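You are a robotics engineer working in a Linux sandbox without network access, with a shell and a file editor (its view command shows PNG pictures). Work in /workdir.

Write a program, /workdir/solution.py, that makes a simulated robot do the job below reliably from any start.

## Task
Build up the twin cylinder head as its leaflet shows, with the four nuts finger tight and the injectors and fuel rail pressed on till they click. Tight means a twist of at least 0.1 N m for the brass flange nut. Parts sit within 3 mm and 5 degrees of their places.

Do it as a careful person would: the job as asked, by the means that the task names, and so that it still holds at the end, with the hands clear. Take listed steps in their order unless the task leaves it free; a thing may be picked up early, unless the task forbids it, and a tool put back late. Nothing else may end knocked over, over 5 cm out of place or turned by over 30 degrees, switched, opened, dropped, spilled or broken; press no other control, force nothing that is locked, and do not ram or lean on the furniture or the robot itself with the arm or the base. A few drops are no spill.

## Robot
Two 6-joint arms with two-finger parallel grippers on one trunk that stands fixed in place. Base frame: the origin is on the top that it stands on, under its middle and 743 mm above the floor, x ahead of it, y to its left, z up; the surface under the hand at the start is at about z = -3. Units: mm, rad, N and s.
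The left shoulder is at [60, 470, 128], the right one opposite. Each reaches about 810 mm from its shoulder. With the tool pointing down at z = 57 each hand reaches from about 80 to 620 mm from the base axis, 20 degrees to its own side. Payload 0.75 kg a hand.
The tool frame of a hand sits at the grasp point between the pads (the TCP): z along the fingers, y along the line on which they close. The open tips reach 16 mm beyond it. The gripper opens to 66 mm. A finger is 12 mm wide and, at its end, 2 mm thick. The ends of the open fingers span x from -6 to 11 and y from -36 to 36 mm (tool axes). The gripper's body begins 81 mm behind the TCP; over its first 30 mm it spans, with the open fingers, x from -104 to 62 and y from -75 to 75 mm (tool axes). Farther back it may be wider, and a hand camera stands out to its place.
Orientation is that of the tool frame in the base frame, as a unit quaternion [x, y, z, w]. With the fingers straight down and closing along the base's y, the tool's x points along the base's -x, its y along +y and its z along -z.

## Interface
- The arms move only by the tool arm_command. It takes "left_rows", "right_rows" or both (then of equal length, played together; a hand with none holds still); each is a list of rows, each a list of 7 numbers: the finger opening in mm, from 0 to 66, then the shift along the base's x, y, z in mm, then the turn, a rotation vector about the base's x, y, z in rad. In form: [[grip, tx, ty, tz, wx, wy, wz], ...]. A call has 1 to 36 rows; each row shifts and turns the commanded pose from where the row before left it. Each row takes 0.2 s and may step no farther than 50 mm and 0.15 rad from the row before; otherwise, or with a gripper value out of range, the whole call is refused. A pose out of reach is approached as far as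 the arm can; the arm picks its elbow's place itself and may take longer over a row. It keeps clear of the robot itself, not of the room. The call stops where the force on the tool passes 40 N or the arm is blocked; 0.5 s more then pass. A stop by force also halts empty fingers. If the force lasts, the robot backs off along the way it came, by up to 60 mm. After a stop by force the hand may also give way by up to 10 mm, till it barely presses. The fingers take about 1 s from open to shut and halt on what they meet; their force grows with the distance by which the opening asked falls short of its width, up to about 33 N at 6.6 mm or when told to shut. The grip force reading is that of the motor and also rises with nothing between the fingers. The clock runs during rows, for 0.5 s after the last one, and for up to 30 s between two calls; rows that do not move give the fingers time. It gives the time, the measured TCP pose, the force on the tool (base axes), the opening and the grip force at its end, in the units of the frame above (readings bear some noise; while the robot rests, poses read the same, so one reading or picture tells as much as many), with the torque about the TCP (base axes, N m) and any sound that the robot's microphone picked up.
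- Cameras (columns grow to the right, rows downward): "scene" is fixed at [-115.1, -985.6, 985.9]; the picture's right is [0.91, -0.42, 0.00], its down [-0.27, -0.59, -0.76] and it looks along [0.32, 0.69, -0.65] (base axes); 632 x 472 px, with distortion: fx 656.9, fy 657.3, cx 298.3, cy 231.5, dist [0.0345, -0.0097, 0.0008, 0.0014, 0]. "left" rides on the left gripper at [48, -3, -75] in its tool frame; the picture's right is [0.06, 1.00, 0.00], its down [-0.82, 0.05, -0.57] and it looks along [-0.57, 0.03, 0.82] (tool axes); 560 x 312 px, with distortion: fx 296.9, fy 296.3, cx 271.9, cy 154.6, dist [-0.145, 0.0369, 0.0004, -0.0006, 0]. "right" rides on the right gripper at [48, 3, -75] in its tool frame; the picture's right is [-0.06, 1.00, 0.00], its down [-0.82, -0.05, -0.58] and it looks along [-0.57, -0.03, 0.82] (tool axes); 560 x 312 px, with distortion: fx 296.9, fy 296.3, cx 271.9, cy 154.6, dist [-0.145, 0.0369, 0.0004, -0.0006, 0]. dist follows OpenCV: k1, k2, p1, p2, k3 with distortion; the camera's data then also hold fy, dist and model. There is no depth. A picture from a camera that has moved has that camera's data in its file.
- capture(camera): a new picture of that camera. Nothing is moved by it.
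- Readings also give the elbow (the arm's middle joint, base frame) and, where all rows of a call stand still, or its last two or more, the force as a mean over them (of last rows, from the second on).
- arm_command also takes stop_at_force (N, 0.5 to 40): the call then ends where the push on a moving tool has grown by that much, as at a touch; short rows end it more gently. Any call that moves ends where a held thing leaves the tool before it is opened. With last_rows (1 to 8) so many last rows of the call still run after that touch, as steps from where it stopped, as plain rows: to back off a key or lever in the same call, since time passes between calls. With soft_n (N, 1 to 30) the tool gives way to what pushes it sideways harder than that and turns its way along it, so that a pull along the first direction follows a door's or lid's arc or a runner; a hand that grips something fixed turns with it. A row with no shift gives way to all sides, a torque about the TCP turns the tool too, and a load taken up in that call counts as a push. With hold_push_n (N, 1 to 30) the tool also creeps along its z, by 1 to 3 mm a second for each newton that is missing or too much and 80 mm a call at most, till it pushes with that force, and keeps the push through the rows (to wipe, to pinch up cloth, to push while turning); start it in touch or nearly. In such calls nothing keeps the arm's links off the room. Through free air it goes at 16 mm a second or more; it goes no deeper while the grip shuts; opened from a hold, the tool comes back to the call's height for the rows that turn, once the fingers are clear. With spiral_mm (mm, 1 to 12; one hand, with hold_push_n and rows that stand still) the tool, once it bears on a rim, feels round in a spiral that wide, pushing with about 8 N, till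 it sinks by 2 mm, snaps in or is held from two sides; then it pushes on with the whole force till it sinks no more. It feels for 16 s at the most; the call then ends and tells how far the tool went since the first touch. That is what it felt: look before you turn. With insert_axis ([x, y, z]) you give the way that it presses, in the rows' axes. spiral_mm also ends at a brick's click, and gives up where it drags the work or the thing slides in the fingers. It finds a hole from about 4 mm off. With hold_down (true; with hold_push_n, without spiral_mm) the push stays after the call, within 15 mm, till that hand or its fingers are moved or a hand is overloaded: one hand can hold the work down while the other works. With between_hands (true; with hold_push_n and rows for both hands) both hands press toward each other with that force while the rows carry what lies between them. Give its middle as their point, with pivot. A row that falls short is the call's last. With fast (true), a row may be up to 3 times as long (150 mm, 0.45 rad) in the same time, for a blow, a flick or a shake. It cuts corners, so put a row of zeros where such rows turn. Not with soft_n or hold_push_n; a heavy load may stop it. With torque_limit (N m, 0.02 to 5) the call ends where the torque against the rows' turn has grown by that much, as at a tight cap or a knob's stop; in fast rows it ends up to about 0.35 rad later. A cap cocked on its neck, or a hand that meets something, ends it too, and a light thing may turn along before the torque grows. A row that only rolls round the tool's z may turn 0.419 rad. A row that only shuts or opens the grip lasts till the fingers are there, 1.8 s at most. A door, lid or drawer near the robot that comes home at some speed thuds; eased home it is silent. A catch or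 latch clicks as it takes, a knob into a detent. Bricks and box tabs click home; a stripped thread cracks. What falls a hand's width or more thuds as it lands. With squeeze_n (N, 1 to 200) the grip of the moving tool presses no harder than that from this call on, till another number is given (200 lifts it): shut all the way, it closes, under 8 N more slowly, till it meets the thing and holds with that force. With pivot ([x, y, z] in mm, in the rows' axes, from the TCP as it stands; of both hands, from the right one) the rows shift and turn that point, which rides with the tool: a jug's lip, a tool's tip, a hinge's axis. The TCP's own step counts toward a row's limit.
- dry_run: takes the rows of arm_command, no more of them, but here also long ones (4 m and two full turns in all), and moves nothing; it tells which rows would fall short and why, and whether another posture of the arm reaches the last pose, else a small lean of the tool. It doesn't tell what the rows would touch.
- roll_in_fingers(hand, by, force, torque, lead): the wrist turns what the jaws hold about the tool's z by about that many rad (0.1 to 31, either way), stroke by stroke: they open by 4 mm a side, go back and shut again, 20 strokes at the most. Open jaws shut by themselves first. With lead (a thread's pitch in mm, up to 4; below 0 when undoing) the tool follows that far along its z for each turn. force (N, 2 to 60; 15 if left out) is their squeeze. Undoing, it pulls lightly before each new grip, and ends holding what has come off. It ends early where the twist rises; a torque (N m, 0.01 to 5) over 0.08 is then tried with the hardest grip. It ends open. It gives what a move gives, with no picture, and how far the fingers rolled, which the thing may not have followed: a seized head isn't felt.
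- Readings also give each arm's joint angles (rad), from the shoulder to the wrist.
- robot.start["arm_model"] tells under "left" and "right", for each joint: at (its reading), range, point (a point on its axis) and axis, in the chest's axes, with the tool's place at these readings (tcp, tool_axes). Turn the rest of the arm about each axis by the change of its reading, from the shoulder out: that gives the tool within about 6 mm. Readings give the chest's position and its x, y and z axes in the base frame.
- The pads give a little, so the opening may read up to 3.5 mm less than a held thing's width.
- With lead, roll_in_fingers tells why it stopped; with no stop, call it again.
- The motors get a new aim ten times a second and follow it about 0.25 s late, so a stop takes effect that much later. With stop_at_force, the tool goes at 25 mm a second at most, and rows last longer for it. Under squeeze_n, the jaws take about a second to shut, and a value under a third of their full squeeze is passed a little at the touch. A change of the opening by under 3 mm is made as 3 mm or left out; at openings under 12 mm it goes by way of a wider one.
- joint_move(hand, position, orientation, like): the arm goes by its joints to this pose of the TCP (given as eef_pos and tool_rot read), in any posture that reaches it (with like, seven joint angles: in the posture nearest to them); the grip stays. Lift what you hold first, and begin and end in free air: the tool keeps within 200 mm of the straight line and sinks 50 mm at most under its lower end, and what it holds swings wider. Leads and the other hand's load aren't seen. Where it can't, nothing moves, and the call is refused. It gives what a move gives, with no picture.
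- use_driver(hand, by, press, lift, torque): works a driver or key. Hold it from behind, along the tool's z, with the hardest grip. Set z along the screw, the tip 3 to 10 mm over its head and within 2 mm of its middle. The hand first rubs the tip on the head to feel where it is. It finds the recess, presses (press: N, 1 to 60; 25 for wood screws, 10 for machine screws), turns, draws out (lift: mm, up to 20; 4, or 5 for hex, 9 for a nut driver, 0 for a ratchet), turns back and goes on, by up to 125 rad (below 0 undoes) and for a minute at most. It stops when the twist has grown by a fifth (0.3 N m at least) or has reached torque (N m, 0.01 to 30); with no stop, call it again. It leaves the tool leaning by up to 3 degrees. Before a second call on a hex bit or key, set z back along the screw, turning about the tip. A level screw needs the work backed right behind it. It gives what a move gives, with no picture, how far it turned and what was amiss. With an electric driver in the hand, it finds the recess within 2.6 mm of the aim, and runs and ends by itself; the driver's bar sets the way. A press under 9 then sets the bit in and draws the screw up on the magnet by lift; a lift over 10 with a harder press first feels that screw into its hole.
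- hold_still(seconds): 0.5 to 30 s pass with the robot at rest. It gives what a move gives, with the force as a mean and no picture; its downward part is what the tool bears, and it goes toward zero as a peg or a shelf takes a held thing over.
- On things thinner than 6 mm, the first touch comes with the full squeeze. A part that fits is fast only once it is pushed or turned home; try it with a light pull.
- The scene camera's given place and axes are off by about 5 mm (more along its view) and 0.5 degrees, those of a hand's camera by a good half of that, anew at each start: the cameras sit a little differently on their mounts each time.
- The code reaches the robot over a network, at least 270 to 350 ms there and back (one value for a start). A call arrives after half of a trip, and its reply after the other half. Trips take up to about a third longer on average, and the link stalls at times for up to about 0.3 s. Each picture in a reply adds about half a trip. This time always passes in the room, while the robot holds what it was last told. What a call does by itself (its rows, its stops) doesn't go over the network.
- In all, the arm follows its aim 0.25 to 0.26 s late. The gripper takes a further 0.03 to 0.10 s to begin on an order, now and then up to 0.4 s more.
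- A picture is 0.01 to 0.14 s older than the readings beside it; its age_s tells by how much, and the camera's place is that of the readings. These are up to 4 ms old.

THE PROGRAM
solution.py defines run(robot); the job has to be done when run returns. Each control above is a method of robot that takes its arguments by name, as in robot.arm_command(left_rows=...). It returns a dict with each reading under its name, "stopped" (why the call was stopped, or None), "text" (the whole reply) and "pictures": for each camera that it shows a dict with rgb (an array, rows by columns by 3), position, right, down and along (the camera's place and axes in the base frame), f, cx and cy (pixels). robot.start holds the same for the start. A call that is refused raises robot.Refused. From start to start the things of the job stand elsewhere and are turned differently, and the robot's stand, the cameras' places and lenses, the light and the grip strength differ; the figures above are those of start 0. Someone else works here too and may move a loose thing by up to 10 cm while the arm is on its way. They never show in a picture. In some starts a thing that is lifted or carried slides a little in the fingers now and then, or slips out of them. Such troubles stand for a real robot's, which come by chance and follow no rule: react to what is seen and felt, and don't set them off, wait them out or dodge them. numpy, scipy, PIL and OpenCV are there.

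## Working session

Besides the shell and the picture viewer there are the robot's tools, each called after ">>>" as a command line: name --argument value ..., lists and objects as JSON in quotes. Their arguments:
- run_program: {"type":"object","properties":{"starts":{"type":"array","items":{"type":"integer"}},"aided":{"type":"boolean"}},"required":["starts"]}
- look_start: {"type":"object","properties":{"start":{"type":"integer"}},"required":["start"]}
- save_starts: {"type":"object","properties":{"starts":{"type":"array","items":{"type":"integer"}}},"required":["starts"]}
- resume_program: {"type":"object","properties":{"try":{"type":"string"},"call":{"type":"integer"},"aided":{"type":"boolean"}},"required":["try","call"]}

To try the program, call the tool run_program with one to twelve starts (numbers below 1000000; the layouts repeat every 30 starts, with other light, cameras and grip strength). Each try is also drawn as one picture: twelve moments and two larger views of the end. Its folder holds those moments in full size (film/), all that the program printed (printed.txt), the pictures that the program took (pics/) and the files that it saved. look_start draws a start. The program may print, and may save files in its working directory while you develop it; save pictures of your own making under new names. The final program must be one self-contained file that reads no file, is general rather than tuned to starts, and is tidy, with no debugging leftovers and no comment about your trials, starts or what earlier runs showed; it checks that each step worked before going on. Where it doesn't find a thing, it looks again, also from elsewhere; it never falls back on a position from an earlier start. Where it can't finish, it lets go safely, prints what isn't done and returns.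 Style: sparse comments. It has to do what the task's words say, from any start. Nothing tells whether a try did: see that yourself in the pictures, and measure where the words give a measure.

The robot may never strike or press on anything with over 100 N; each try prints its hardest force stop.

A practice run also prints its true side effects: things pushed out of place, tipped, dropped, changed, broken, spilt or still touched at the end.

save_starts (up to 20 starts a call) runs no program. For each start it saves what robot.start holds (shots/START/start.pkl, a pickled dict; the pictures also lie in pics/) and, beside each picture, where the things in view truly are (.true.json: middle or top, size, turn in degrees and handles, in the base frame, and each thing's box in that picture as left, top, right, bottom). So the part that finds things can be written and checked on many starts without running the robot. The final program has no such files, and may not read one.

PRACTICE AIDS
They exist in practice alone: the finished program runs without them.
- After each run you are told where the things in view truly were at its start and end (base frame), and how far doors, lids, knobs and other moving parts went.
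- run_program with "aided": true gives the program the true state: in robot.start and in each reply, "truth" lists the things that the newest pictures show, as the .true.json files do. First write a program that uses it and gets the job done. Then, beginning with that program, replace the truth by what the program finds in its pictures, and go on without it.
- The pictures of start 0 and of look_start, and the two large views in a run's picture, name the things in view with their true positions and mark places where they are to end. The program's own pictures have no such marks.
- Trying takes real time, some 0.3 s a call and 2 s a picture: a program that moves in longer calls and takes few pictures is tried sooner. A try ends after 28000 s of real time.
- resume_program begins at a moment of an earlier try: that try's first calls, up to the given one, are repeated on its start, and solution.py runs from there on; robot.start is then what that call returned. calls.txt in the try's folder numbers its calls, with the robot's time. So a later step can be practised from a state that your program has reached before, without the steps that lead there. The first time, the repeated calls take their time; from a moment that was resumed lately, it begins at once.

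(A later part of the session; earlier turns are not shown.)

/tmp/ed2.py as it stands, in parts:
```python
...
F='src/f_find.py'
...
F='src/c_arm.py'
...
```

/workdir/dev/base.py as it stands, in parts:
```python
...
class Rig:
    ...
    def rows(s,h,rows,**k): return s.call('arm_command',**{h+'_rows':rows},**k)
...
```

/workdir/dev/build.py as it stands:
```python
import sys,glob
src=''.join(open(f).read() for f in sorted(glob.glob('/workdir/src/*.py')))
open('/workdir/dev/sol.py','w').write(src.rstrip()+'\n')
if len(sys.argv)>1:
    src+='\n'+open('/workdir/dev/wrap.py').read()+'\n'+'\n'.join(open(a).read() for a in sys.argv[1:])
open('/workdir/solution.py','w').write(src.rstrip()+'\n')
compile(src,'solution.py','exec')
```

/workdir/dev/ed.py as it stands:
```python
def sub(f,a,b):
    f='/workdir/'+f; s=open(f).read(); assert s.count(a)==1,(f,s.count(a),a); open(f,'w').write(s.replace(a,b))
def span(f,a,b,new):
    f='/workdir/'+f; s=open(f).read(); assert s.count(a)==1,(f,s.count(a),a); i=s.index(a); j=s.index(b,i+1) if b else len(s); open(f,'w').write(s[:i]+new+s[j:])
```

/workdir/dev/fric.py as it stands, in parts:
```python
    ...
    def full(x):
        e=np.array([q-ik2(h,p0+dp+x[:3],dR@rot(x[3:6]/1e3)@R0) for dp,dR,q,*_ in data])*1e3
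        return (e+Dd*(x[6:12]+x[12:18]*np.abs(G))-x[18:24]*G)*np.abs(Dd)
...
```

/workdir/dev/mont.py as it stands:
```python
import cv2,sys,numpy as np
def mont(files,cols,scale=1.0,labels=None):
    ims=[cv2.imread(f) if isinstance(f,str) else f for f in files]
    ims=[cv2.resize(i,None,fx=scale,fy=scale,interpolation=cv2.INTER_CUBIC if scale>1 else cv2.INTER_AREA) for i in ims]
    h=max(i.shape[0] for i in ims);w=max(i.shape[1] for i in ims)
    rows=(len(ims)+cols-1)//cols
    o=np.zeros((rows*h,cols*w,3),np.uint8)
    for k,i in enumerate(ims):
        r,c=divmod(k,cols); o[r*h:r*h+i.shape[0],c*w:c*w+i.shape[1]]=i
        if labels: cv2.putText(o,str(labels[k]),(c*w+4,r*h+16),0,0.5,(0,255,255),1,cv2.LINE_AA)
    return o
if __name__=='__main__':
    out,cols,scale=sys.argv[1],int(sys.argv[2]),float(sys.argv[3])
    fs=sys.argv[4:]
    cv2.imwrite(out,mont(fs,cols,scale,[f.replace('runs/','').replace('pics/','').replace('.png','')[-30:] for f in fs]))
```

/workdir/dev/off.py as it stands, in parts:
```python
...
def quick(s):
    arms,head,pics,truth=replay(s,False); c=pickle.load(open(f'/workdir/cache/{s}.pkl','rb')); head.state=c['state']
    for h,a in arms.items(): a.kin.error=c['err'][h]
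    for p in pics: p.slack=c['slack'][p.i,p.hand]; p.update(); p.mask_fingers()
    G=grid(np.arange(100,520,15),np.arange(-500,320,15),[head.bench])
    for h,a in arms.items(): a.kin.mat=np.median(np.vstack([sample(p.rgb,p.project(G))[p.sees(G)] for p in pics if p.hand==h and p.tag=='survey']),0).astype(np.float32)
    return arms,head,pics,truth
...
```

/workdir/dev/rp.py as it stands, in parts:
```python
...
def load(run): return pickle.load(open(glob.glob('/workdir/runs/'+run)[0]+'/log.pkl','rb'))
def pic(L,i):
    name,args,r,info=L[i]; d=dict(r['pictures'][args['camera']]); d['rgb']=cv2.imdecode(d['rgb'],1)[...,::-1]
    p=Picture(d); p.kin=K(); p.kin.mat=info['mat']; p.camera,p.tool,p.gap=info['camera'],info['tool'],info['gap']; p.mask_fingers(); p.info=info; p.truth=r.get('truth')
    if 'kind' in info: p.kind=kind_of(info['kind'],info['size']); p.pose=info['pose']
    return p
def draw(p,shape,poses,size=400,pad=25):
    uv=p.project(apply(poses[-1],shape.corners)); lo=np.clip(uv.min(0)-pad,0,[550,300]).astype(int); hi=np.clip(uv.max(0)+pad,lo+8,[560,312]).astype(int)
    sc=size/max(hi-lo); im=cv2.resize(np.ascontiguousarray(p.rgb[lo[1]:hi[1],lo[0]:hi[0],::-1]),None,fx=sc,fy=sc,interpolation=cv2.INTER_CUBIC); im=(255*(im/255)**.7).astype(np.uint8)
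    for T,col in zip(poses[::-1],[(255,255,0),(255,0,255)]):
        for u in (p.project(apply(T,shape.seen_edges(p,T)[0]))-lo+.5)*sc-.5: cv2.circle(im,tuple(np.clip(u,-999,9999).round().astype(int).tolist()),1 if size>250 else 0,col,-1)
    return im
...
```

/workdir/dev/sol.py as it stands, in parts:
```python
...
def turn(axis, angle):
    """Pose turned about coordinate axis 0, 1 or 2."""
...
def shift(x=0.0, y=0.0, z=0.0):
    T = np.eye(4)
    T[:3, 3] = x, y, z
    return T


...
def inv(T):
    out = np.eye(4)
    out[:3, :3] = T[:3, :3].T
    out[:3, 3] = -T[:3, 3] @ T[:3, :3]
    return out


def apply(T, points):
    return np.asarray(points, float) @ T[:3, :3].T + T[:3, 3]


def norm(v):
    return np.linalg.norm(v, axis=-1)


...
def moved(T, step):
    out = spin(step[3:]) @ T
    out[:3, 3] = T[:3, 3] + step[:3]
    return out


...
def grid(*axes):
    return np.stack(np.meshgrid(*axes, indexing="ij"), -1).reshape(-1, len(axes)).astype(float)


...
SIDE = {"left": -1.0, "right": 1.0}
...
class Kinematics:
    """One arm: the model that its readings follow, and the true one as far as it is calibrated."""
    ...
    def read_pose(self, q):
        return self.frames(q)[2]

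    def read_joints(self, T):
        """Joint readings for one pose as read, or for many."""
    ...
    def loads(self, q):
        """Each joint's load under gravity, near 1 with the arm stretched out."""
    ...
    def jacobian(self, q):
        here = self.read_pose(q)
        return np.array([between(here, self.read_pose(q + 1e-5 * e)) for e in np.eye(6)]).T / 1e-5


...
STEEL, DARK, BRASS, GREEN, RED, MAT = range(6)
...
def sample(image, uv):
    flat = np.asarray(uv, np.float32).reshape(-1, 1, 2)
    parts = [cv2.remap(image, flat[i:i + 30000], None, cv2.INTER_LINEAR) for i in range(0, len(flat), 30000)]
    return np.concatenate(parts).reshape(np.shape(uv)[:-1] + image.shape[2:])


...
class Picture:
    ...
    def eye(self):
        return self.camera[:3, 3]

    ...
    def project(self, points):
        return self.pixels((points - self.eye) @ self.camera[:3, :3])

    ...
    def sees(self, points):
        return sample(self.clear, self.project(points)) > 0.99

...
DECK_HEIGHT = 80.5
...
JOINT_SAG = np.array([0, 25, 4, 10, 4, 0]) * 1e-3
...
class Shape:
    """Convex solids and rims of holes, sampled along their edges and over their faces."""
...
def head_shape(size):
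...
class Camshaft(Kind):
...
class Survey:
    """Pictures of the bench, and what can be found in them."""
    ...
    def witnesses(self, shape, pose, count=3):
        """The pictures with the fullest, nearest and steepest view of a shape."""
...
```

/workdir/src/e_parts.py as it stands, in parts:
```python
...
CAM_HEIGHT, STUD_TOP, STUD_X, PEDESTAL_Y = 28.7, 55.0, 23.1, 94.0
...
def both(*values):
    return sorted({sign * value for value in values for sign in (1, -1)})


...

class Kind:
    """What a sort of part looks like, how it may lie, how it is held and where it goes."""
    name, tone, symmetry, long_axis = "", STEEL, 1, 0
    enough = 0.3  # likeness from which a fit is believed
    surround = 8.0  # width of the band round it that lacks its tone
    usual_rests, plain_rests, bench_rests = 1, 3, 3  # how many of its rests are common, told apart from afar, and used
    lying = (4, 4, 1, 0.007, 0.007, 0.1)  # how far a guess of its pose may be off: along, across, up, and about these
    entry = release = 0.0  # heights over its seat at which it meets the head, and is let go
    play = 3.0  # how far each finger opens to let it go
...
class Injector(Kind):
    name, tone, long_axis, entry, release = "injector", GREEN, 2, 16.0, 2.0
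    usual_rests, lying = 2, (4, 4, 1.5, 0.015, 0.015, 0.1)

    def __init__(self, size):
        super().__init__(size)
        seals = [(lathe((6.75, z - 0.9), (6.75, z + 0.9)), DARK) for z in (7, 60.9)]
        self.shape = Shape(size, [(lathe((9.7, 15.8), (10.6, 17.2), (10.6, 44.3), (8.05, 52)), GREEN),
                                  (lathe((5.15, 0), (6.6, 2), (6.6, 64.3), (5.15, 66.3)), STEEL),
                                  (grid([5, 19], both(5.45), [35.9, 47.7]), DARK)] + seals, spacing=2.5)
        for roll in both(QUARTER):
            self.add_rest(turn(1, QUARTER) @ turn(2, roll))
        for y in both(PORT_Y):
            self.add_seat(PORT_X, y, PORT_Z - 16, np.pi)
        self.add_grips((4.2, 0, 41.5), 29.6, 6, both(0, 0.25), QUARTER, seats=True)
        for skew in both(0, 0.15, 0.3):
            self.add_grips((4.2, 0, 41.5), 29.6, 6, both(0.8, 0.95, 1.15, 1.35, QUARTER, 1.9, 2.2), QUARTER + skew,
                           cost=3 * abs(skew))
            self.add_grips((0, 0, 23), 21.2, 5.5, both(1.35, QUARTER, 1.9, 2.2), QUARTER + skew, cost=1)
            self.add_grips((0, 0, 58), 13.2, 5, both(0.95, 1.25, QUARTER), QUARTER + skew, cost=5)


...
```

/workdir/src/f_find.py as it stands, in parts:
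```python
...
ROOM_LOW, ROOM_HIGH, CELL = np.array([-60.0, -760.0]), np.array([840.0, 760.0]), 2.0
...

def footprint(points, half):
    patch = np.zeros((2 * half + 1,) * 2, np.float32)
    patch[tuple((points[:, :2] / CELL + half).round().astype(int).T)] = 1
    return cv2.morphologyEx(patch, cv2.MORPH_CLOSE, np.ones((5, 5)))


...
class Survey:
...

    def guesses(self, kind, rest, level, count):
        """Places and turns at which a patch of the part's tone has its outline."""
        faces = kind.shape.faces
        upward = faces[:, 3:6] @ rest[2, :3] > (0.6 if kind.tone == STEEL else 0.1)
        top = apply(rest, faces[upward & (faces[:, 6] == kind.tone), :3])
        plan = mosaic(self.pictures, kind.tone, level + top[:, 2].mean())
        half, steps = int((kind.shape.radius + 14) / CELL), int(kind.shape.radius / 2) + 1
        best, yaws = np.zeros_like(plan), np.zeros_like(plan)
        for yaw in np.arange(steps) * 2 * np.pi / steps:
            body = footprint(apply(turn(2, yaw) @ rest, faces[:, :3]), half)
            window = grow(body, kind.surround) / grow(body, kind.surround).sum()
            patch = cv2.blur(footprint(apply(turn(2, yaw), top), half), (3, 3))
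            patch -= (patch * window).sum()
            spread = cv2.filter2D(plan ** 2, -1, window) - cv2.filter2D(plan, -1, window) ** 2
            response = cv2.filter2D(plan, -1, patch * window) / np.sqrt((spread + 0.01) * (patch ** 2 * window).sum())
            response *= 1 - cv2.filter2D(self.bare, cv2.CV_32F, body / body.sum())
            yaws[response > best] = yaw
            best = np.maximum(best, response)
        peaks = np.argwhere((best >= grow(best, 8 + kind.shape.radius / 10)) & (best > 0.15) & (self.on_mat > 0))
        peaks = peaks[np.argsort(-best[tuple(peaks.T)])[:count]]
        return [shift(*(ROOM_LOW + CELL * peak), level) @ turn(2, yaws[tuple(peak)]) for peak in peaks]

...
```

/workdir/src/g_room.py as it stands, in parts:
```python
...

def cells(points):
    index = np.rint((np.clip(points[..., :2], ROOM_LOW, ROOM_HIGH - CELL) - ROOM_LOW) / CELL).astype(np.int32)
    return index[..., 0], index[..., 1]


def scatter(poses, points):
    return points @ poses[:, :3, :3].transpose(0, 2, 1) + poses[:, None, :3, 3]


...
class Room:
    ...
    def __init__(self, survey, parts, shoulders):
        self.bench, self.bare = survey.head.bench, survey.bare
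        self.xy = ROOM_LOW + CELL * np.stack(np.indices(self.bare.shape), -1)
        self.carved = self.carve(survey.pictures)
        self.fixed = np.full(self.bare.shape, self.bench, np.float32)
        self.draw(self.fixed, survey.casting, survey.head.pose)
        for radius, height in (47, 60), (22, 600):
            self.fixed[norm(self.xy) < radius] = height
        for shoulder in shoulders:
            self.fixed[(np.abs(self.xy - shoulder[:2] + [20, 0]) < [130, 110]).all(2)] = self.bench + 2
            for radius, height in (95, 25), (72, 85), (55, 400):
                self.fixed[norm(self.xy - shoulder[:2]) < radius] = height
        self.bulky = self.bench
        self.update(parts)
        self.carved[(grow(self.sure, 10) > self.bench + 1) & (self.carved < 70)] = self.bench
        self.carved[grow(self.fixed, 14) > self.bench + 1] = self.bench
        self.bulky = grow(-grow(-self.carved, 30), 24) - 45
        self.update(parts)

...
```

```bash
cd /workdir && cat > /tmp/t6.py <<'E'
import sys; sys.path.insert(0,'/workdir/dev')
from rp import *
out=[]
for run in sorted(glob.glob('/workdir/runs/0[12]*/dev.txt')):
    run=run.split('/')[-2]
    if not '019'<=run<'022': continue
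    L=load(run)
    for h in SIDE:
      kin=Kinematics(h,L[0][2]['chest position'],np.eye(4)); q0=None
      for i,e in enumerate(L):
        r=e[2]
        if h+'_rows' not in e[1]: continue
        q=np.delete(r[h+'_joint angles'],2); rows=np.array(e[1][h+'_rows'])
        tau=kin.jacobian(q).T@np.r_[np.array(r[h+'_force'])/1000,r[h+'_moment']]
        if q0 is not None: out.append((tau[1],tau[2],kin.loads(q)[1],kin.loads(q)[2],1e3*(q[1]-q0[1]),1e3*(q[2]-q0[2]),rows[:,3].sum(),norm((kin.read_pose(q)[:3,3]-kin.shoulder)[:2]),r[h+'_finger_gap'],run,h,i,bool(r['stopped'])))
        q0=q
out.sort(key=lambda o:-(o[0]+7*o[2]))
print('tau2 tau3 load2 load3 dq2 dq3 dz r gap')
for o in out[:26]: print(np.array(o[:9]),*o[9:])
E
python3 /tmp/t6.py
```

```text
tau2 tau3 load2 load3 dq2 dq3 dz r gap
[ 10.75   7.79   1.14   1.     0.    -1.    -0.21 520.34  11.  ] 021_start17 left 380 False
[ 10.3    6.75   0.97   0.98   0.     0.    29.18 446.73  12.6 ] 020_start12 right 647 False
[  9.23   6.13   1.04   0.99   0.     0.    28.17 474.02  12.6 ] 021_start12 right 612 False
[  8.94   5.9    1.04   0.99   0.     0.     0.01 474.02  12.6 ] 021_start12 right 613 False
[  8.98   6.47   0.97   0.98   0.     0.     0.04 447.03  12.6 ] 021_start12 right 737 False
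[  8.91   7.15   0.97   1.    -2.     0.    28.07 464.3   12.6 ] 020_start12 left 434 False
[  8.82   6.05   0.97   0.98   0.     0.    -0.01 446.33  12.6 ] 020_start12 right 648 False
[  7.44   5.24   1.14   1.     0.     1.    13.49 520.12  11.  ] 021_start17 left 379 False
[  8.13   5.98   0.97   1.     0.     0.    12.88 464.69  12.6 ] 021_start12 left 513 False
[  6.08   3.56   1.25   0.95   0.   -67.    33.95 526.88  33.8 ] 020_start5 left 266 False
[  7.21   5.4    1.05   1.01   0.     0.    32.01 495.25  12.6 ] 021_start12 left 308 False
[  6.03   3.54   1.22   0.94   0.   -47.    54.59 523.45  33.8 ] 020_start5 left 246 False
[  6.37   2.88   1.16   0.92   0.   -33.    36.66 498.27  33.8 ] 020_start5 left 230 False
[  6.95   3.     1.05   1.01  -7.    13.    -1.   494.92  12.6 ] 020_start12 left 310 False
[  6.95   2.42   1.05   1.01 -10.    19.    -1.   494.42  11.8 ] 020_start2 right 569 False
[  7.48   5.64   0.97   1.     0.     0.     0.07 464.5   12.6 ] 021_start12 left 514 False
[  6.04   2.96   1.17   0.94   0.   -30.    53.34 517.12  33.8 ] 020_start5 left 227 False
[  6.56   5.     1.07   1.     2.     0.     1.07 496.42  11.  ] 021_start17 left 465 False
[  5.64   2.63   1.2    0.93   0.   -24.    53.38 518.    33.8 ] 020_start5 left 285 False
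[  5.58   2.95   1.2    0.92   0.   -52.    38.87 503.95  33.8 ] 020_start5 left 249 False
[  5.25   2.86   1.24   0.93   0.   -64.    39.08 505.86  33.8 ] 020_start5 left 269 False
[  5.32   3.6    1.22   0.95  -2.   -37.     1.4  527.64  33.8 ] 020_start5 left 250 False
[   5.25    4.75    1.21    0.94   82.   -159.    -21.4   522.34   33.8 ] 020_start5 left 231 False
[  5.43   2.54   1.18   0.91  -7.   -28.    37.33 498.09  33.8 ] 020_start5 left 288 False
[  4.77   4.65   1.26   0.95  31.   -63.   -23.55 529.04  33.8 ] 020_start5 left 270 False
[  6.19   4.12   1.06   1.01   0.     2.    -1.07 493.78  12.6 ] 020_start12 left 338 False
```

```bash
cd /workdir && cat > /tmp/t7.py <<'E'
import sys; sys.path.insert(0,'/workdir/dev')
from rp import *
def go(run,h,rng):
    L=load(run); kin=Kinematics(h,L[0][2]['chest position'],np.eye(4)); q=np.delete(L[0][2][h+'_joint angles'],2); C=kin.read_pose(q-JOINT_SAG*kin.loads(q))
    for i,e in enumerate(L):
        r=e[2]
        if h+'_rows' not in e[1]: continue
        q=np.delete(r[h+'_joint angles'],2)
        for row in e[1][h+'_rows']: C=moved(C,np.array(row[1:]))
        if r['stopped']: C=kin.read_pose(q)
        tau=kin.jacobian(q).T@np.r_[np.array(r[h+'_force'])/1000,r[h+'_moment']]
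        if i in rng: print(i,'lag',(1e3*(q-kin.read_joints(C)))[1:5].round(0),'tau',tau[1:5].round(1),q[1:3],[l for l in r['text'].split('\n') if 'short' in l or 'reach' in l or 'load' in l][:1])
go('020_start5','left',range(220,235)); go('021_start12','left',list(range(194,204))+list(range(305,311)))
E
python3 /tmp/t7.py | cut -c1-200
```

```text
220 lag [ 64. -24.   3.  17.] tau [-0.1 -2.   0.1 -1.6] [0.71 1.15] []
222 lag [ 63. -20.   4.  12.] tau [-0.3 -2.  -0.  -1.6] [0.69 1.18] []
223 lag [ 19. -17.   0.  11.] tau [-0.8 -0.9  0.1 -0.3] [0.7  1.22] []
224 lag [ 21. -16.   0.  13.] tau [-0.8 -0.2 -0.1  0.3] [0.7  1.22] []
225 lag [ 21. -14.   3.  10.] tau [-4.4 -2.8  0.2 -0.1] [0.7  1.22] []
227 lag [96.  5. -7. -0.] tau [ 6.   3.  -0.7 -0.5] [0.7  1.19] []
228 lag [-0.  0.  0. -0.] tau [ 2.3  1.  -0.2 -0.2] [0.7  1.21] []
229 lag [10.  1. -1. -1.] tau [ 3.   1.5 -0.3 -0.2] [0.7  1.21] []
230 lag [62.  4. -3. -6.] tau [ 6.4  2.9 -0.4 -0.9] [0.7  1.18] []
231 lag [  4.  11. -13. -11.] tau [ 5.2  4.8 -0.9  1.6] [0.79 1.02] []
232 lag [ -1. -14.  -9.  12.] tau [ 1.1  0.5 -0.4  0. ] [0.8  1.03] []
233 lag [-9. -7. -2. 10.] tau [-5.9 -3.  -0.   0.6] [0.8  1.06] []
234 lag [-9. -7.  2.  3.] tau [-0.8 -0.6  0.2 -0.1] [0.8  1.06] []
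194 lag [ 5. 15. -3. -0.] tau [0.5 1.3 0.1 0.8] [0.45 1.65] []
195 lag [ 4. 15. -2. -1.] tau [0.3 1.2 0.  0.8] [0.46 1.65] []
196 lag [ 4. 15.  1. -8.] tau [-0.3  1.1  0.1  0.7] [0.46 1.64] []
197 lag [ 6. 10.  1. -1.] tau [0.1 1.6 0.2 0.9] [0.46 1.64] []
199 lag [72. 17. -3.  0.] tau [ 5.   2.4  0.4 -0.3] [0.45 1.61] []
200 lag [18.  8.  8.  6.] tau [2.9 1.6 0.4 0. ] [0.5  1.14] []
202 lag [20.  5.  3.  1.] tau [2.2 1.3 0.4 0. ] [0.52 1.18] []
203 lag [21.  5.  3. -3.] tau [ 2.9  1.6  0.2 -0.1] [0.52 1.19] []
305 lag [ 2. 12.  2. -9.] tau [-1.1 -0.8  0.2 -0. ] [0.46 1.16] []
306 lag [ 5. -0.  8.  1.] tau [-6.1 -4.3  0.1 -0.3] [0.46 1.16] []
307 lag [ -2.   9.   3. -10.] tau [-6.3 -4.   0.  -0. ] [0.46 1.18] []
308 lag [46. 33.  2. -8.] tau [7.2 5.4 0.3 1. ] [0.46 1.18] []
309 lag [46. 33.  4. -8.] tau [5.  4.2 0.3 1.1] [0.46 1.18] []
310 lag [ 19.  19.  -0. -11.] tau [3.5 2.1 0.  0.1] [0.46 1.18] []
```

```bash
cd /workdir && cat > /tmp/t8.py <<'E'
import sys; sys.path.insert(0,'/workdir/dev')
from rp import *
L=load('020_start5'); kin=Kinematics('left',L[0][2]['chest position'],np.eye(4))
for i in (228,247,267,286):
    q=np.delete(L[i-1][2]['left_joint angles'],2); C=kin.read_pose(q); print(i,L[i][2]['stopped'],L[i][2]['t']-L[i-1][2]['t'],np.delete(L[i][2]['left_joint angles'],2)-q)
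    for row in L[i][1]['left_rows'][:6]:
        C=moved(C,np.array(row[1:])); print('   ',np.round(row[1:4]),(1e3*(kin.read_joints(C)-q)).round())
E
python3 /tmp/t8.py | cut -c1-200
```

```text
228 stopped in row 5 (left hand): the arm was blocked; the commanded pose is now the measured one 1.8999999999999773 [ 0.   -0.    0.02 -0.01  0.06  0.01]
    [-4.  2. -6.] [-0.  5. 13. -0. -0.  0.]
    [-4.  2. 13.] [  0. -28.  27.   0.  18.   6.]
    [-9.  5. 26.] [  0. -94.  55.  -2.  55.  19.]
    [-10.   5.  25.] [   0. -160.   83.   -3.   93.   32.]
    [-12.   6.  24.] [   0. -226.  110.   -5.  130.   45.]
    [-13.   6.  24.] [   0. -292.  137.   -6.  168.   58.]
247 stopped in row 5 (left hand): the arm was blocked; the commanded pose is now the measured one 1.900000000000034 [ 0.   -0.01  0.07  0.01  0.03 -0.  ]
    [-3.  2. -5.] [-0.  5. 11.  0.  1.  1.]
    [-5.  3. 13.] [  0. -35.  39.   0.  12.   5.]
    [-12.   6.  26.] [   0. -113.   94.    0.   36.   14.]
    [-13.   6.  25.] [   0. -191.  148.    3.   60.   23.]
    [-14.   7.  24.] [   0. -269.  201.    3.   84.   32.]
    [-15.   8.  23.] [   0. -346.  252.    3.  109.   42.]
267 stopped in row 5 (left hand): the force on the tool passed its limit at 44 N (the readings are from after the stop); the commanded pose is now the measured one 1.8000000000000114 [ 0.01 -0.02  0.1
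    [-3.  2. -5.] [ 0.  4. 11. -0.  1.  0.]
    [-6.  4. 13.] [ -0. -41.  52.  -0.   6.   1.]
    [-13.   8.  26.] [  -0. -131.  131.   -0.   18.    2.]
    [-14.   9.  24.] [  -0. -219.  208.    0.   30.    4.]
    [-16.  10.  23.] [  -0. -305.  283.    1.   44.    6.]
    [-17.  10.  21.] [  -0. -391.  356.    1.   58.    8.]
286 stopped in row 5 (left hand): the arm was blocked; the commanded pose is now the measured one 1.7999999999999545 [ 0.   -0.    0.04  0.01  0.06 -0.  ]
    [-4.  2. -6.] [ 0.  5. 13. -0. -0. -0.]
    [-5.  2. 14.] [  0. -33.  36.   0.  14.   5.]
    [-11.   5.  27.] [   0. -108.   81.    0.   44.   16.]
    [-12.   6.  26.] [   0. -183.  126.    0.   74.   27.]
    [-13.   7.  25.] [   0. -257.  169.    0.  105.   38.]
    [-15.   7.  24.] [   0. -332.  211.   -0.  136.   49.]
```

```bash
cd /workdir && cat > /tmp/t9.py <<'E'
import sys; sys.path.insert(0,'/workdir/dev')
from rp import *
mx=[]
for run in sorted(glob.glob('/workdir/runs/0[12]*/dev.txt')):
    run=run.split('/')[-2]
    if not '019'<=run<'022': continue
    L=load(run); k=[e[3]['state'] for e in L if e and e[3].get('tag')=='explored'][0][4]
    idx=[i for i,e in enumerate(L) if e[3].get('kind')=='Camshaft' and e[3]['tag']=='feel']; out=[]
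    for h in SIDE:
      kin=Kinematics(h,L[0][2]['chest position'],np.eye(4)); q0=None
      for i,e in enumerate(L):
        r=e[2]
        if h+'_rows' not in e[1]: continue
        q=np.delete(r[h+'_joint angles'],2); dz=np.array(e[1][h+'_rows'])[:,3].sum()
        if q0 is not None:
            rr=norm((kin.read_pose(q0)[:3,3]-kin.shoulder)[:2]); l=kin.loads(q0)[1]
            if q[1]<q0[1]-.03: mx.append((l,rr,run,i))
            if i-1 in idx and dz>20 and len(out)<5: out.append(f'{i} l{l:.2f} r{rr:.0f} T{7.5*l+5*k**3*rr/1e3:.1f} dz{dz:.0f} dq{1e3*(q[1]-q0[1]):.0f}{"!" if r["stopped"] else ""}')
        q0=q
    print(run,f'{k:.2f}',' | '.join(out))
print(sorted(mx)[-3:])
E
python3 /tmp/t9.py | cut -c1-250
```

```text
019_start12 1.02 
019_start2 0.98 206 l0.86 r470 T8.7 dz30 dq-44
019_start29 0.92 
019_start5 1.07 
020_start1 0.93 286 l0.81 r393 T7.7 dz44 dq-40 | 306 l0.94 r484 T9.0 dz27 dq0 | 320 l0.92 r483 T8.8 dz43 dq-5 | 334 l0.90 r483 T8.7 dz40 dq-10 | 346 l0.88 r481 T8.6 dz41 dq-11
020_start12 1.02 198 l1.00 r491 T10.1 dz52 dq-19
020_start17 0.92 182 l0.84 r425 T8.0 dz47 dq-35 | 196 l1.17 r562 T11.0 dz27 dq-2
020_start2 0.98 177 l1.08 r453 T10.3 dz50 dq-19
020_start29 0.92 
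020_start5 1.07 227 l1.16 r522 T11.9 dz53 dq0 | 246 l1.21 r526 T12.3 dz55 dq0 | 266 l1.25 r528 T12.6 dz34 dq0 | 285 l1.20 r524 T12.2 dz53 dq0
021_start12 1.02 199 l1.00 r492 T10.2 dz48 dq-14
021_start17 0.92 275 l0.84 r425 T8.0 dz43 dq-35
[(np.float64(1.3746822467609934), np.float64(668.2650953110135), '019_start2', 245), (np.float64(1.3762331187121903), np.float64(693.0098912344289), '020_start5', 201), (np.float64(1.4069041081173765), np.float64(699.0272936842288), '020_start29', 25
```

```bash
cd /workdir && cat > dev/vcam.py <<'E'
import sys; sys.path.insert(0,'/workdir/dev')
from tplan import *
from rp import draw
ims=[];names=[]
for s in eval(sys.argv[1]):
    arms,head,pics,truth=quick(s); F=pickle.load(open(f'/tmp/world{s}.pkl','rb')); k=Camshaft(head.size); T=F[1][0][1]
    sv=Survey.__new__(Survey); sv.head=head; sv.pictures=pics; sv.casting=head_shape(head.size)
    for p in sv.witnesses(k.shape,T,int(sys.argv[2])): ims.append(draw(p,k.shape,[T],int(sys.argv[4]),40)); names.append(f'{s} {p.i}')
cv2.imwrite('/workdir/v/a.jpg',mont(ims,int(sys.argv[3]),1,names))
E
python3 dev/vcam.py 'range(30)' 1 6 230
```

```text
(no output)
```

View /workdir/v/a.jpg

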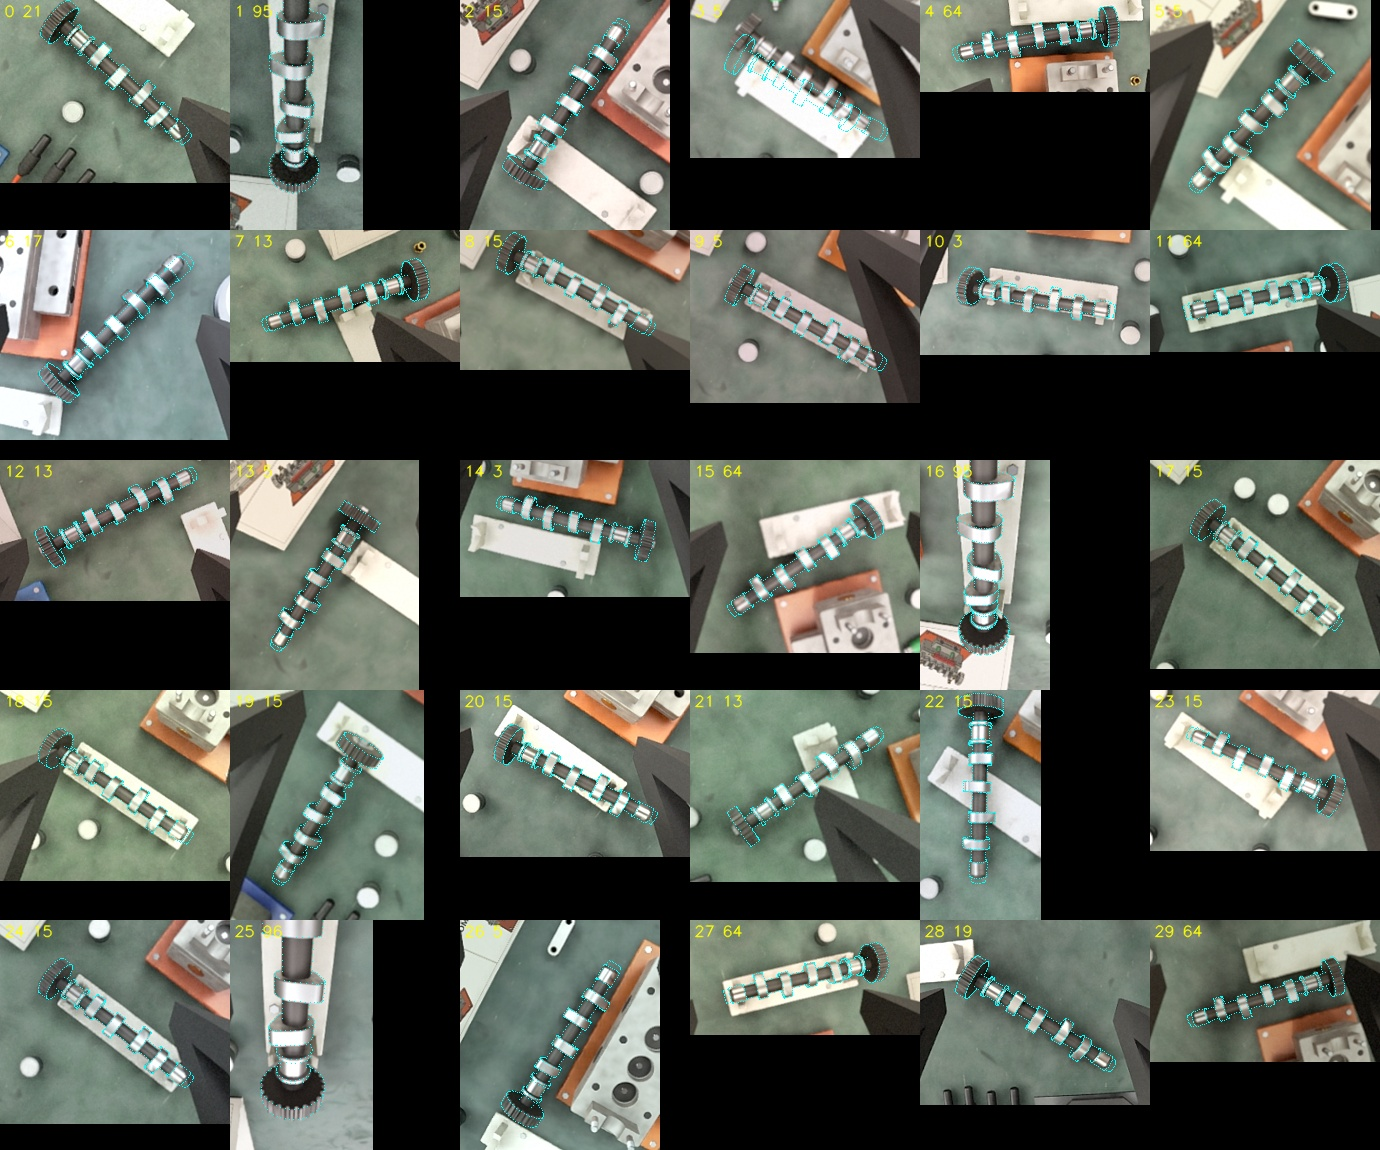

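```bash
cd /workdir && cat > /tmp/t10.py <<'E'
import sys; sys.path.insert(0,'/workdir/dev')
from tplan import *
for s in range(30):
    st=pickle.load(open(f'/workdir/cache/{s}.pkl','rb'))['state']; H=shift(*st[:3])@turn(2,st[3]); T=inv(H)@pickle.load(open(f'/tmp/world{s}.pkl','rb'))[1][0][1]
    if abs(T[2,0])<.03: print(s,T[:3,3].round(0),np.degrees(np.arctan2(T[1,0],T[0,0])).round(0),np.degrees(st[3]).round(0),end=' | ')
from rp import load,pic
ims=[]
for run,ii in (('020_start29',(273,275)),('020_start5',(219,)),('020_start2',(168,))):
    L=load(run); ims+=[np.ascontiguousarray(pic(L,i).rgb[...,::-1]) for i in ii]
cv2.imwrite('/workdir/v/a.jpg',mont(ims,2,1,['']*4))
E
python3 /tmp/t10.py
```

```text
1 [ 21. 224. -38.] 180.0 -7.0 | 3 [ 16. 182. -43.] -175.0 -2.0 | 8 [ 21. 224. -40.] 180.0 4.0 | 9 [ 21. 225. -39.] 180.0 7.0 | 10 [ 23. 222. -39.] 179.0 7.0 | 11 [ 20. 225. -42.] 180.0 3.0 | 16 [ 20. 225. -43.] 180.0 -2.0 | 17 [ 21. 224. -37.] 180.0 -4.0 | 18 [ 21. 224. -38.] 180.0 -1.0 | 20 [-40. 232. -42.] -172.0 -3.0 | 24 [ 22. 224. -38.] 180.0 -6.0 | 25 [ 21. 225. -38.] 180.0 -2.0 | 27 [ 21. 225. -40.] 180.0 2.0 | 
```

View /workdir/v/a.jpg

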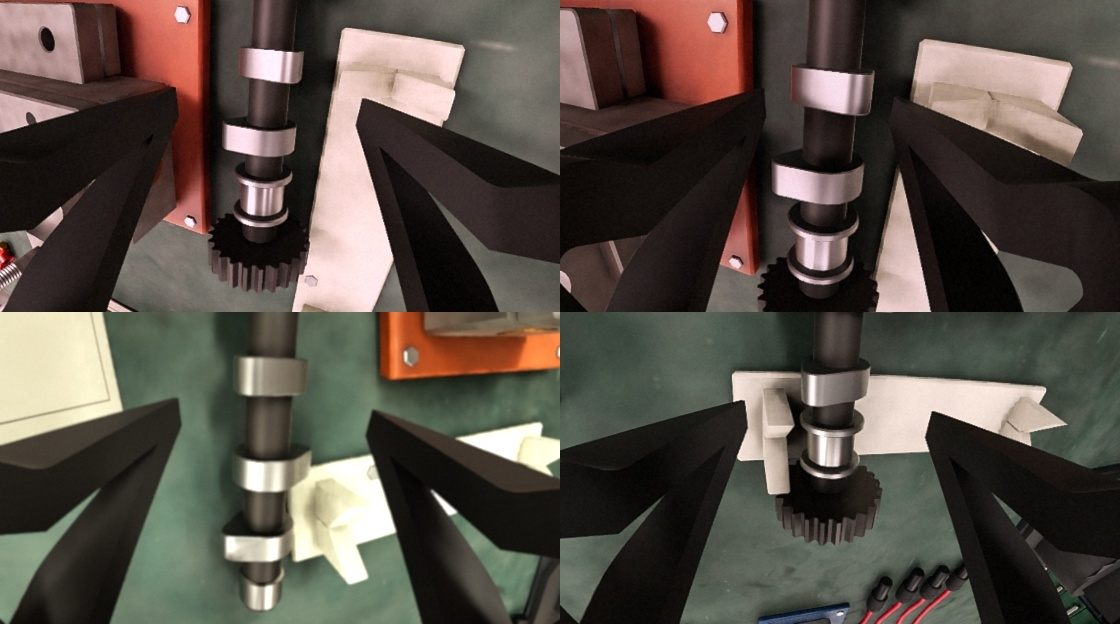

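```bash
cd /workdir && cat > /tmp/t11.py <<'E'
import sys; sys.path.insert(0,'/workdir/dev')
from tplan import *
ims=[];names=[]
for s in (0,2,3,5,7,12,13,20,22,26,28,29):
    arms,head,pics,truth=quick(s); P=grid(np.arange(160,290,.8),np.arange(-130,170,.8))[:,::-1]
    P=apply(head.pose,np.c_[P,np.full(len(P),head.bench-head.state[2]+2)]).reshape(163,375,3)
    c=P[80,190]; p=max([p for p in pics if p.tag in('survey','cal','start')],key=lambda p:p.sees(P[40:120:10,50:-50:10]).mean()**4*(p.eye[2]/norm(p.eye-c))**3)
    im=np.ascontiguousarray(sample(p.rgb,p.project(P))[...,::-1])
    cv2.rectangle(im,(int((21-100+130)/.8),int((224.5-25-160)/.8)),(int((21+100+130)/.8),int((224.5+25-160)/.8)),(0,0,255),1); ims.append(im); names.append(f'{s} {head.size:.2f}')
cv2.imwrite('/workdir/v/a.jpg',mont(ims,3,1,names))
E
python3 /tmp/t11.py
```

```text
(no output)
```

View /workdir/v/a.jpg

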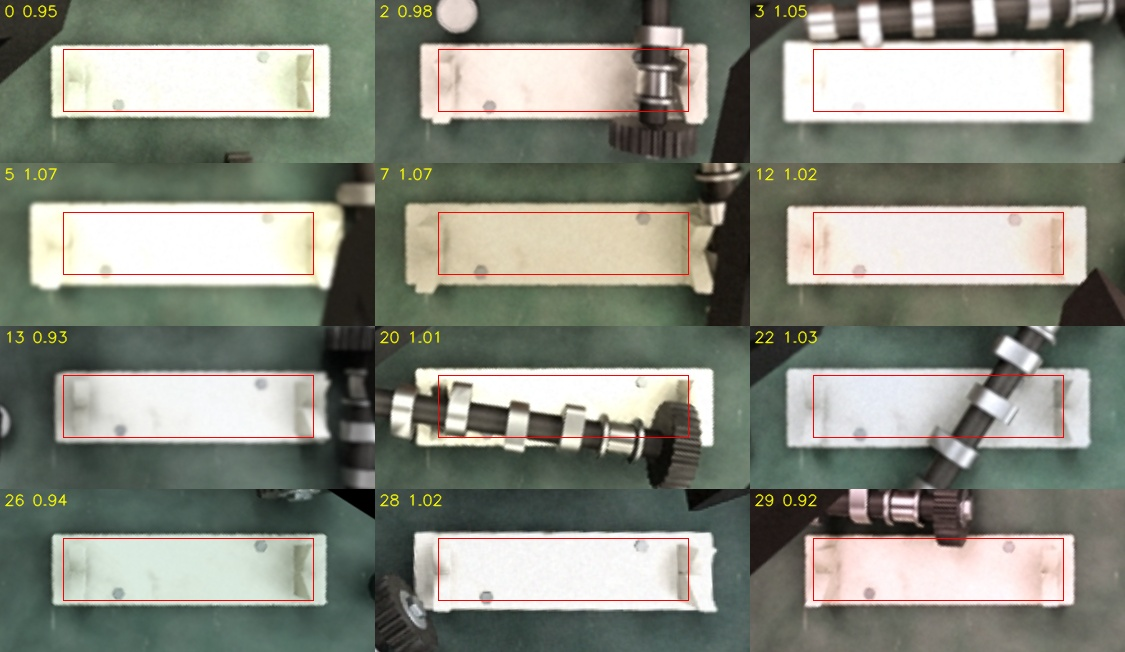

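```bash
cd /workdir && cat > /tmp/ed4.py <<'E'
import sys; sys.path.insert(0,'/workdir/dev')
from ed import *
F='src/e_parts.py'
sub(F,'''class Kind:''','''def cradle_shape(size):
    vees = [grid([x - 5, x + 5], both(30), [0, 45]) for x in both(PEDESTAL_Y)]
    return Shape(size, [(solid, STEEL) for solid in [grid(both(117), both(31), [0, 3])] + vees], spacing=8)


class Kind:''')
sub(F,'''name, tone, long_axis, entry, release = "injector", GREEN, 2, 16.0, 2.0''','''name, tone, long_axis, enough, entry, release = "injector", GREEN, 2, 0.22, 16.0, 2.0''')
F='src/f_find.py'
sub(F,'''    def guesses(''','''    def find_cradle(self):
        """The camshaft's cradle, which is bolted down square to the head, off its gear end."""
        outline = np.vstack([grid(np.linspace(-117, 117, 24), both(31), [0]), grid(both(117), both(0, 10, 20), [0])])
        outward = 5 * np.trunc(outline / [117, 31, 1])
        spots = grid(np.arange(-100, 100, CELL), np.arange(170, 330, CELL), [-DECK_HEIGHT * self.head.size])
        outer, inner = (self.bare[cells(apply(self.head.pose, spots[:, None] + outline * self.head.size + step))].mean(1)
                        for step in (2 * outward, -outward))
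        return self.head.pose @ shift(*spots[outer - inner > (outer - inner).max() - 0.08].mean(0))

    def guesses(''')
sub(F,'''def footprint(''','''def cells(points):
    index = np.rint((np.clip(points[..., :2], ROOM_LOW, ROOM_HIGH - CELL) - ROOM_LOW) / CELL).astype(np.int32)
    return index[..., 0], index[..., 1]


def footprint(''')
F='src/g_room.py'
span(F,'def cells(','def scatter','')
sub(F,'''        for radius, height in (47, 60)''','''        self.draw(self.fixed, cradle_shape(survey.head.size), survey.find_cradle())
        for radius, height in (47, 60)''')
E
python3 /tmp/ed4.py && python3 dev/build.py dev/full.py && cat > /tmp/t12.py <<'E'
import sys; sys.path.insert(0,'/workdir/dev')
from tplan import *
from rp import load,pic,draw
for s in range(30):
    arms,head,pics,truth=quick(s); sv=Survey(head,[p for p in pics if p.tag in('start','survey','cal')])
    print(s,(inv(head.pose)@sv.find_cradle())[:2,3].round(0),end=' ')
    if s==3: sv3,h3,t3=sv,head,truth
k=Camshaft(h3.size); t=[t for t in t3 if t['name']=='camshaft'][0]; print('\n',t['centre'],t['yaw'],t['tilt'])
for rest in k.rests:
    for g in sv3.guesses(k,rest,h3.bench,14): print(g[:2,3],np.degrees(np.arctan2(g[1,0],g[0,0])).round(),end=' ')
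    print()
ims=[]
for run,ii in (('020_start29',(273,275)),('020_start5',(219,)),('020_start2',(168,))):
    L=load(run); st=[e[3]['state'] for e in L if e and e[3].get('tag')=='explored'][0]; H=shift(*st[:3])@turn(2,st[3])@shift(22,225,-80.5*st[4])
    sh=Shape(1,[(x,0) for x in cradle_shape(st[4]).solids],spacing=2)
    ims+=[draw(pic(L,i),sh,[H],450,20) for i in ii]
cv2.imwrite('/workdir/v/a.jpg',mont(ims,2,1,['']*4))
E
python3 /tmp/t12.py
```

```text
0 [ 22. 225.] 1 [ 21. 226.] 2 [ 20. 226.] 3 [ 20. 226.] 4 [ 20. 225.] 5 [ 21. 225.] 6 [ 20. 226.] 7 [ 22. 225.] 8 [ 27. 225.] 9 [ 25. 226.] 10 [ 29. 226.] 11 [ 22. 225.] 12 [ 18. 225.] 13 [ 22. 225.] 14 [ 20. 226.] 15 [ 20. 225.] 16 [ 21. 227.] 17 [ 21. 227.] 18 [ 21. 225.] 19 [ 20. 225.] 20 [ 21. 227.] 21 [ 20. 224.] 22 [ 20. 226.] 23 [ 20. 222.] 24 [ 26. 226.] 25 [ 22. 225.] 26 [ 21. 225.] 27 [ 29. 225.] 28 [ 20. 225.] 29 [ 22. 225.] 
 [410.0, 152.0, 18.0] 173.0 9
[  80. -396.] -170.0 [610.  28.] 87.0 [368. 228.] 0.0 [ 722. -150.] 0.0 [ 128. -616.] 0.0 [714. 142.] -175.0 [ 628. -148.] 57.0 [396. 216.] -175.0 [516. 544.] 10.0 [518. 592.] 10.0 [520. 648.] 10.0 [608. 596.] 82.0 [522. 682.] 0.0 [594. -84.] -93.0 
[  82. -386.] -170.0 [314. 130.] -67.0 [598.  24.] 87.0 [-34.  10.] 165.0 [ 144. -622.] 0.0 [516. 536.] 5.0 [518. 584.] 5.0 [368. 222.] 0.0 [700. 126.] -170.0 [520. 638.] 5.0 [-60.  18.] -165.0 [524. 688.] 5.0 [-34. -24.] -170.0 [ 152. -454.] -93.0 
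```

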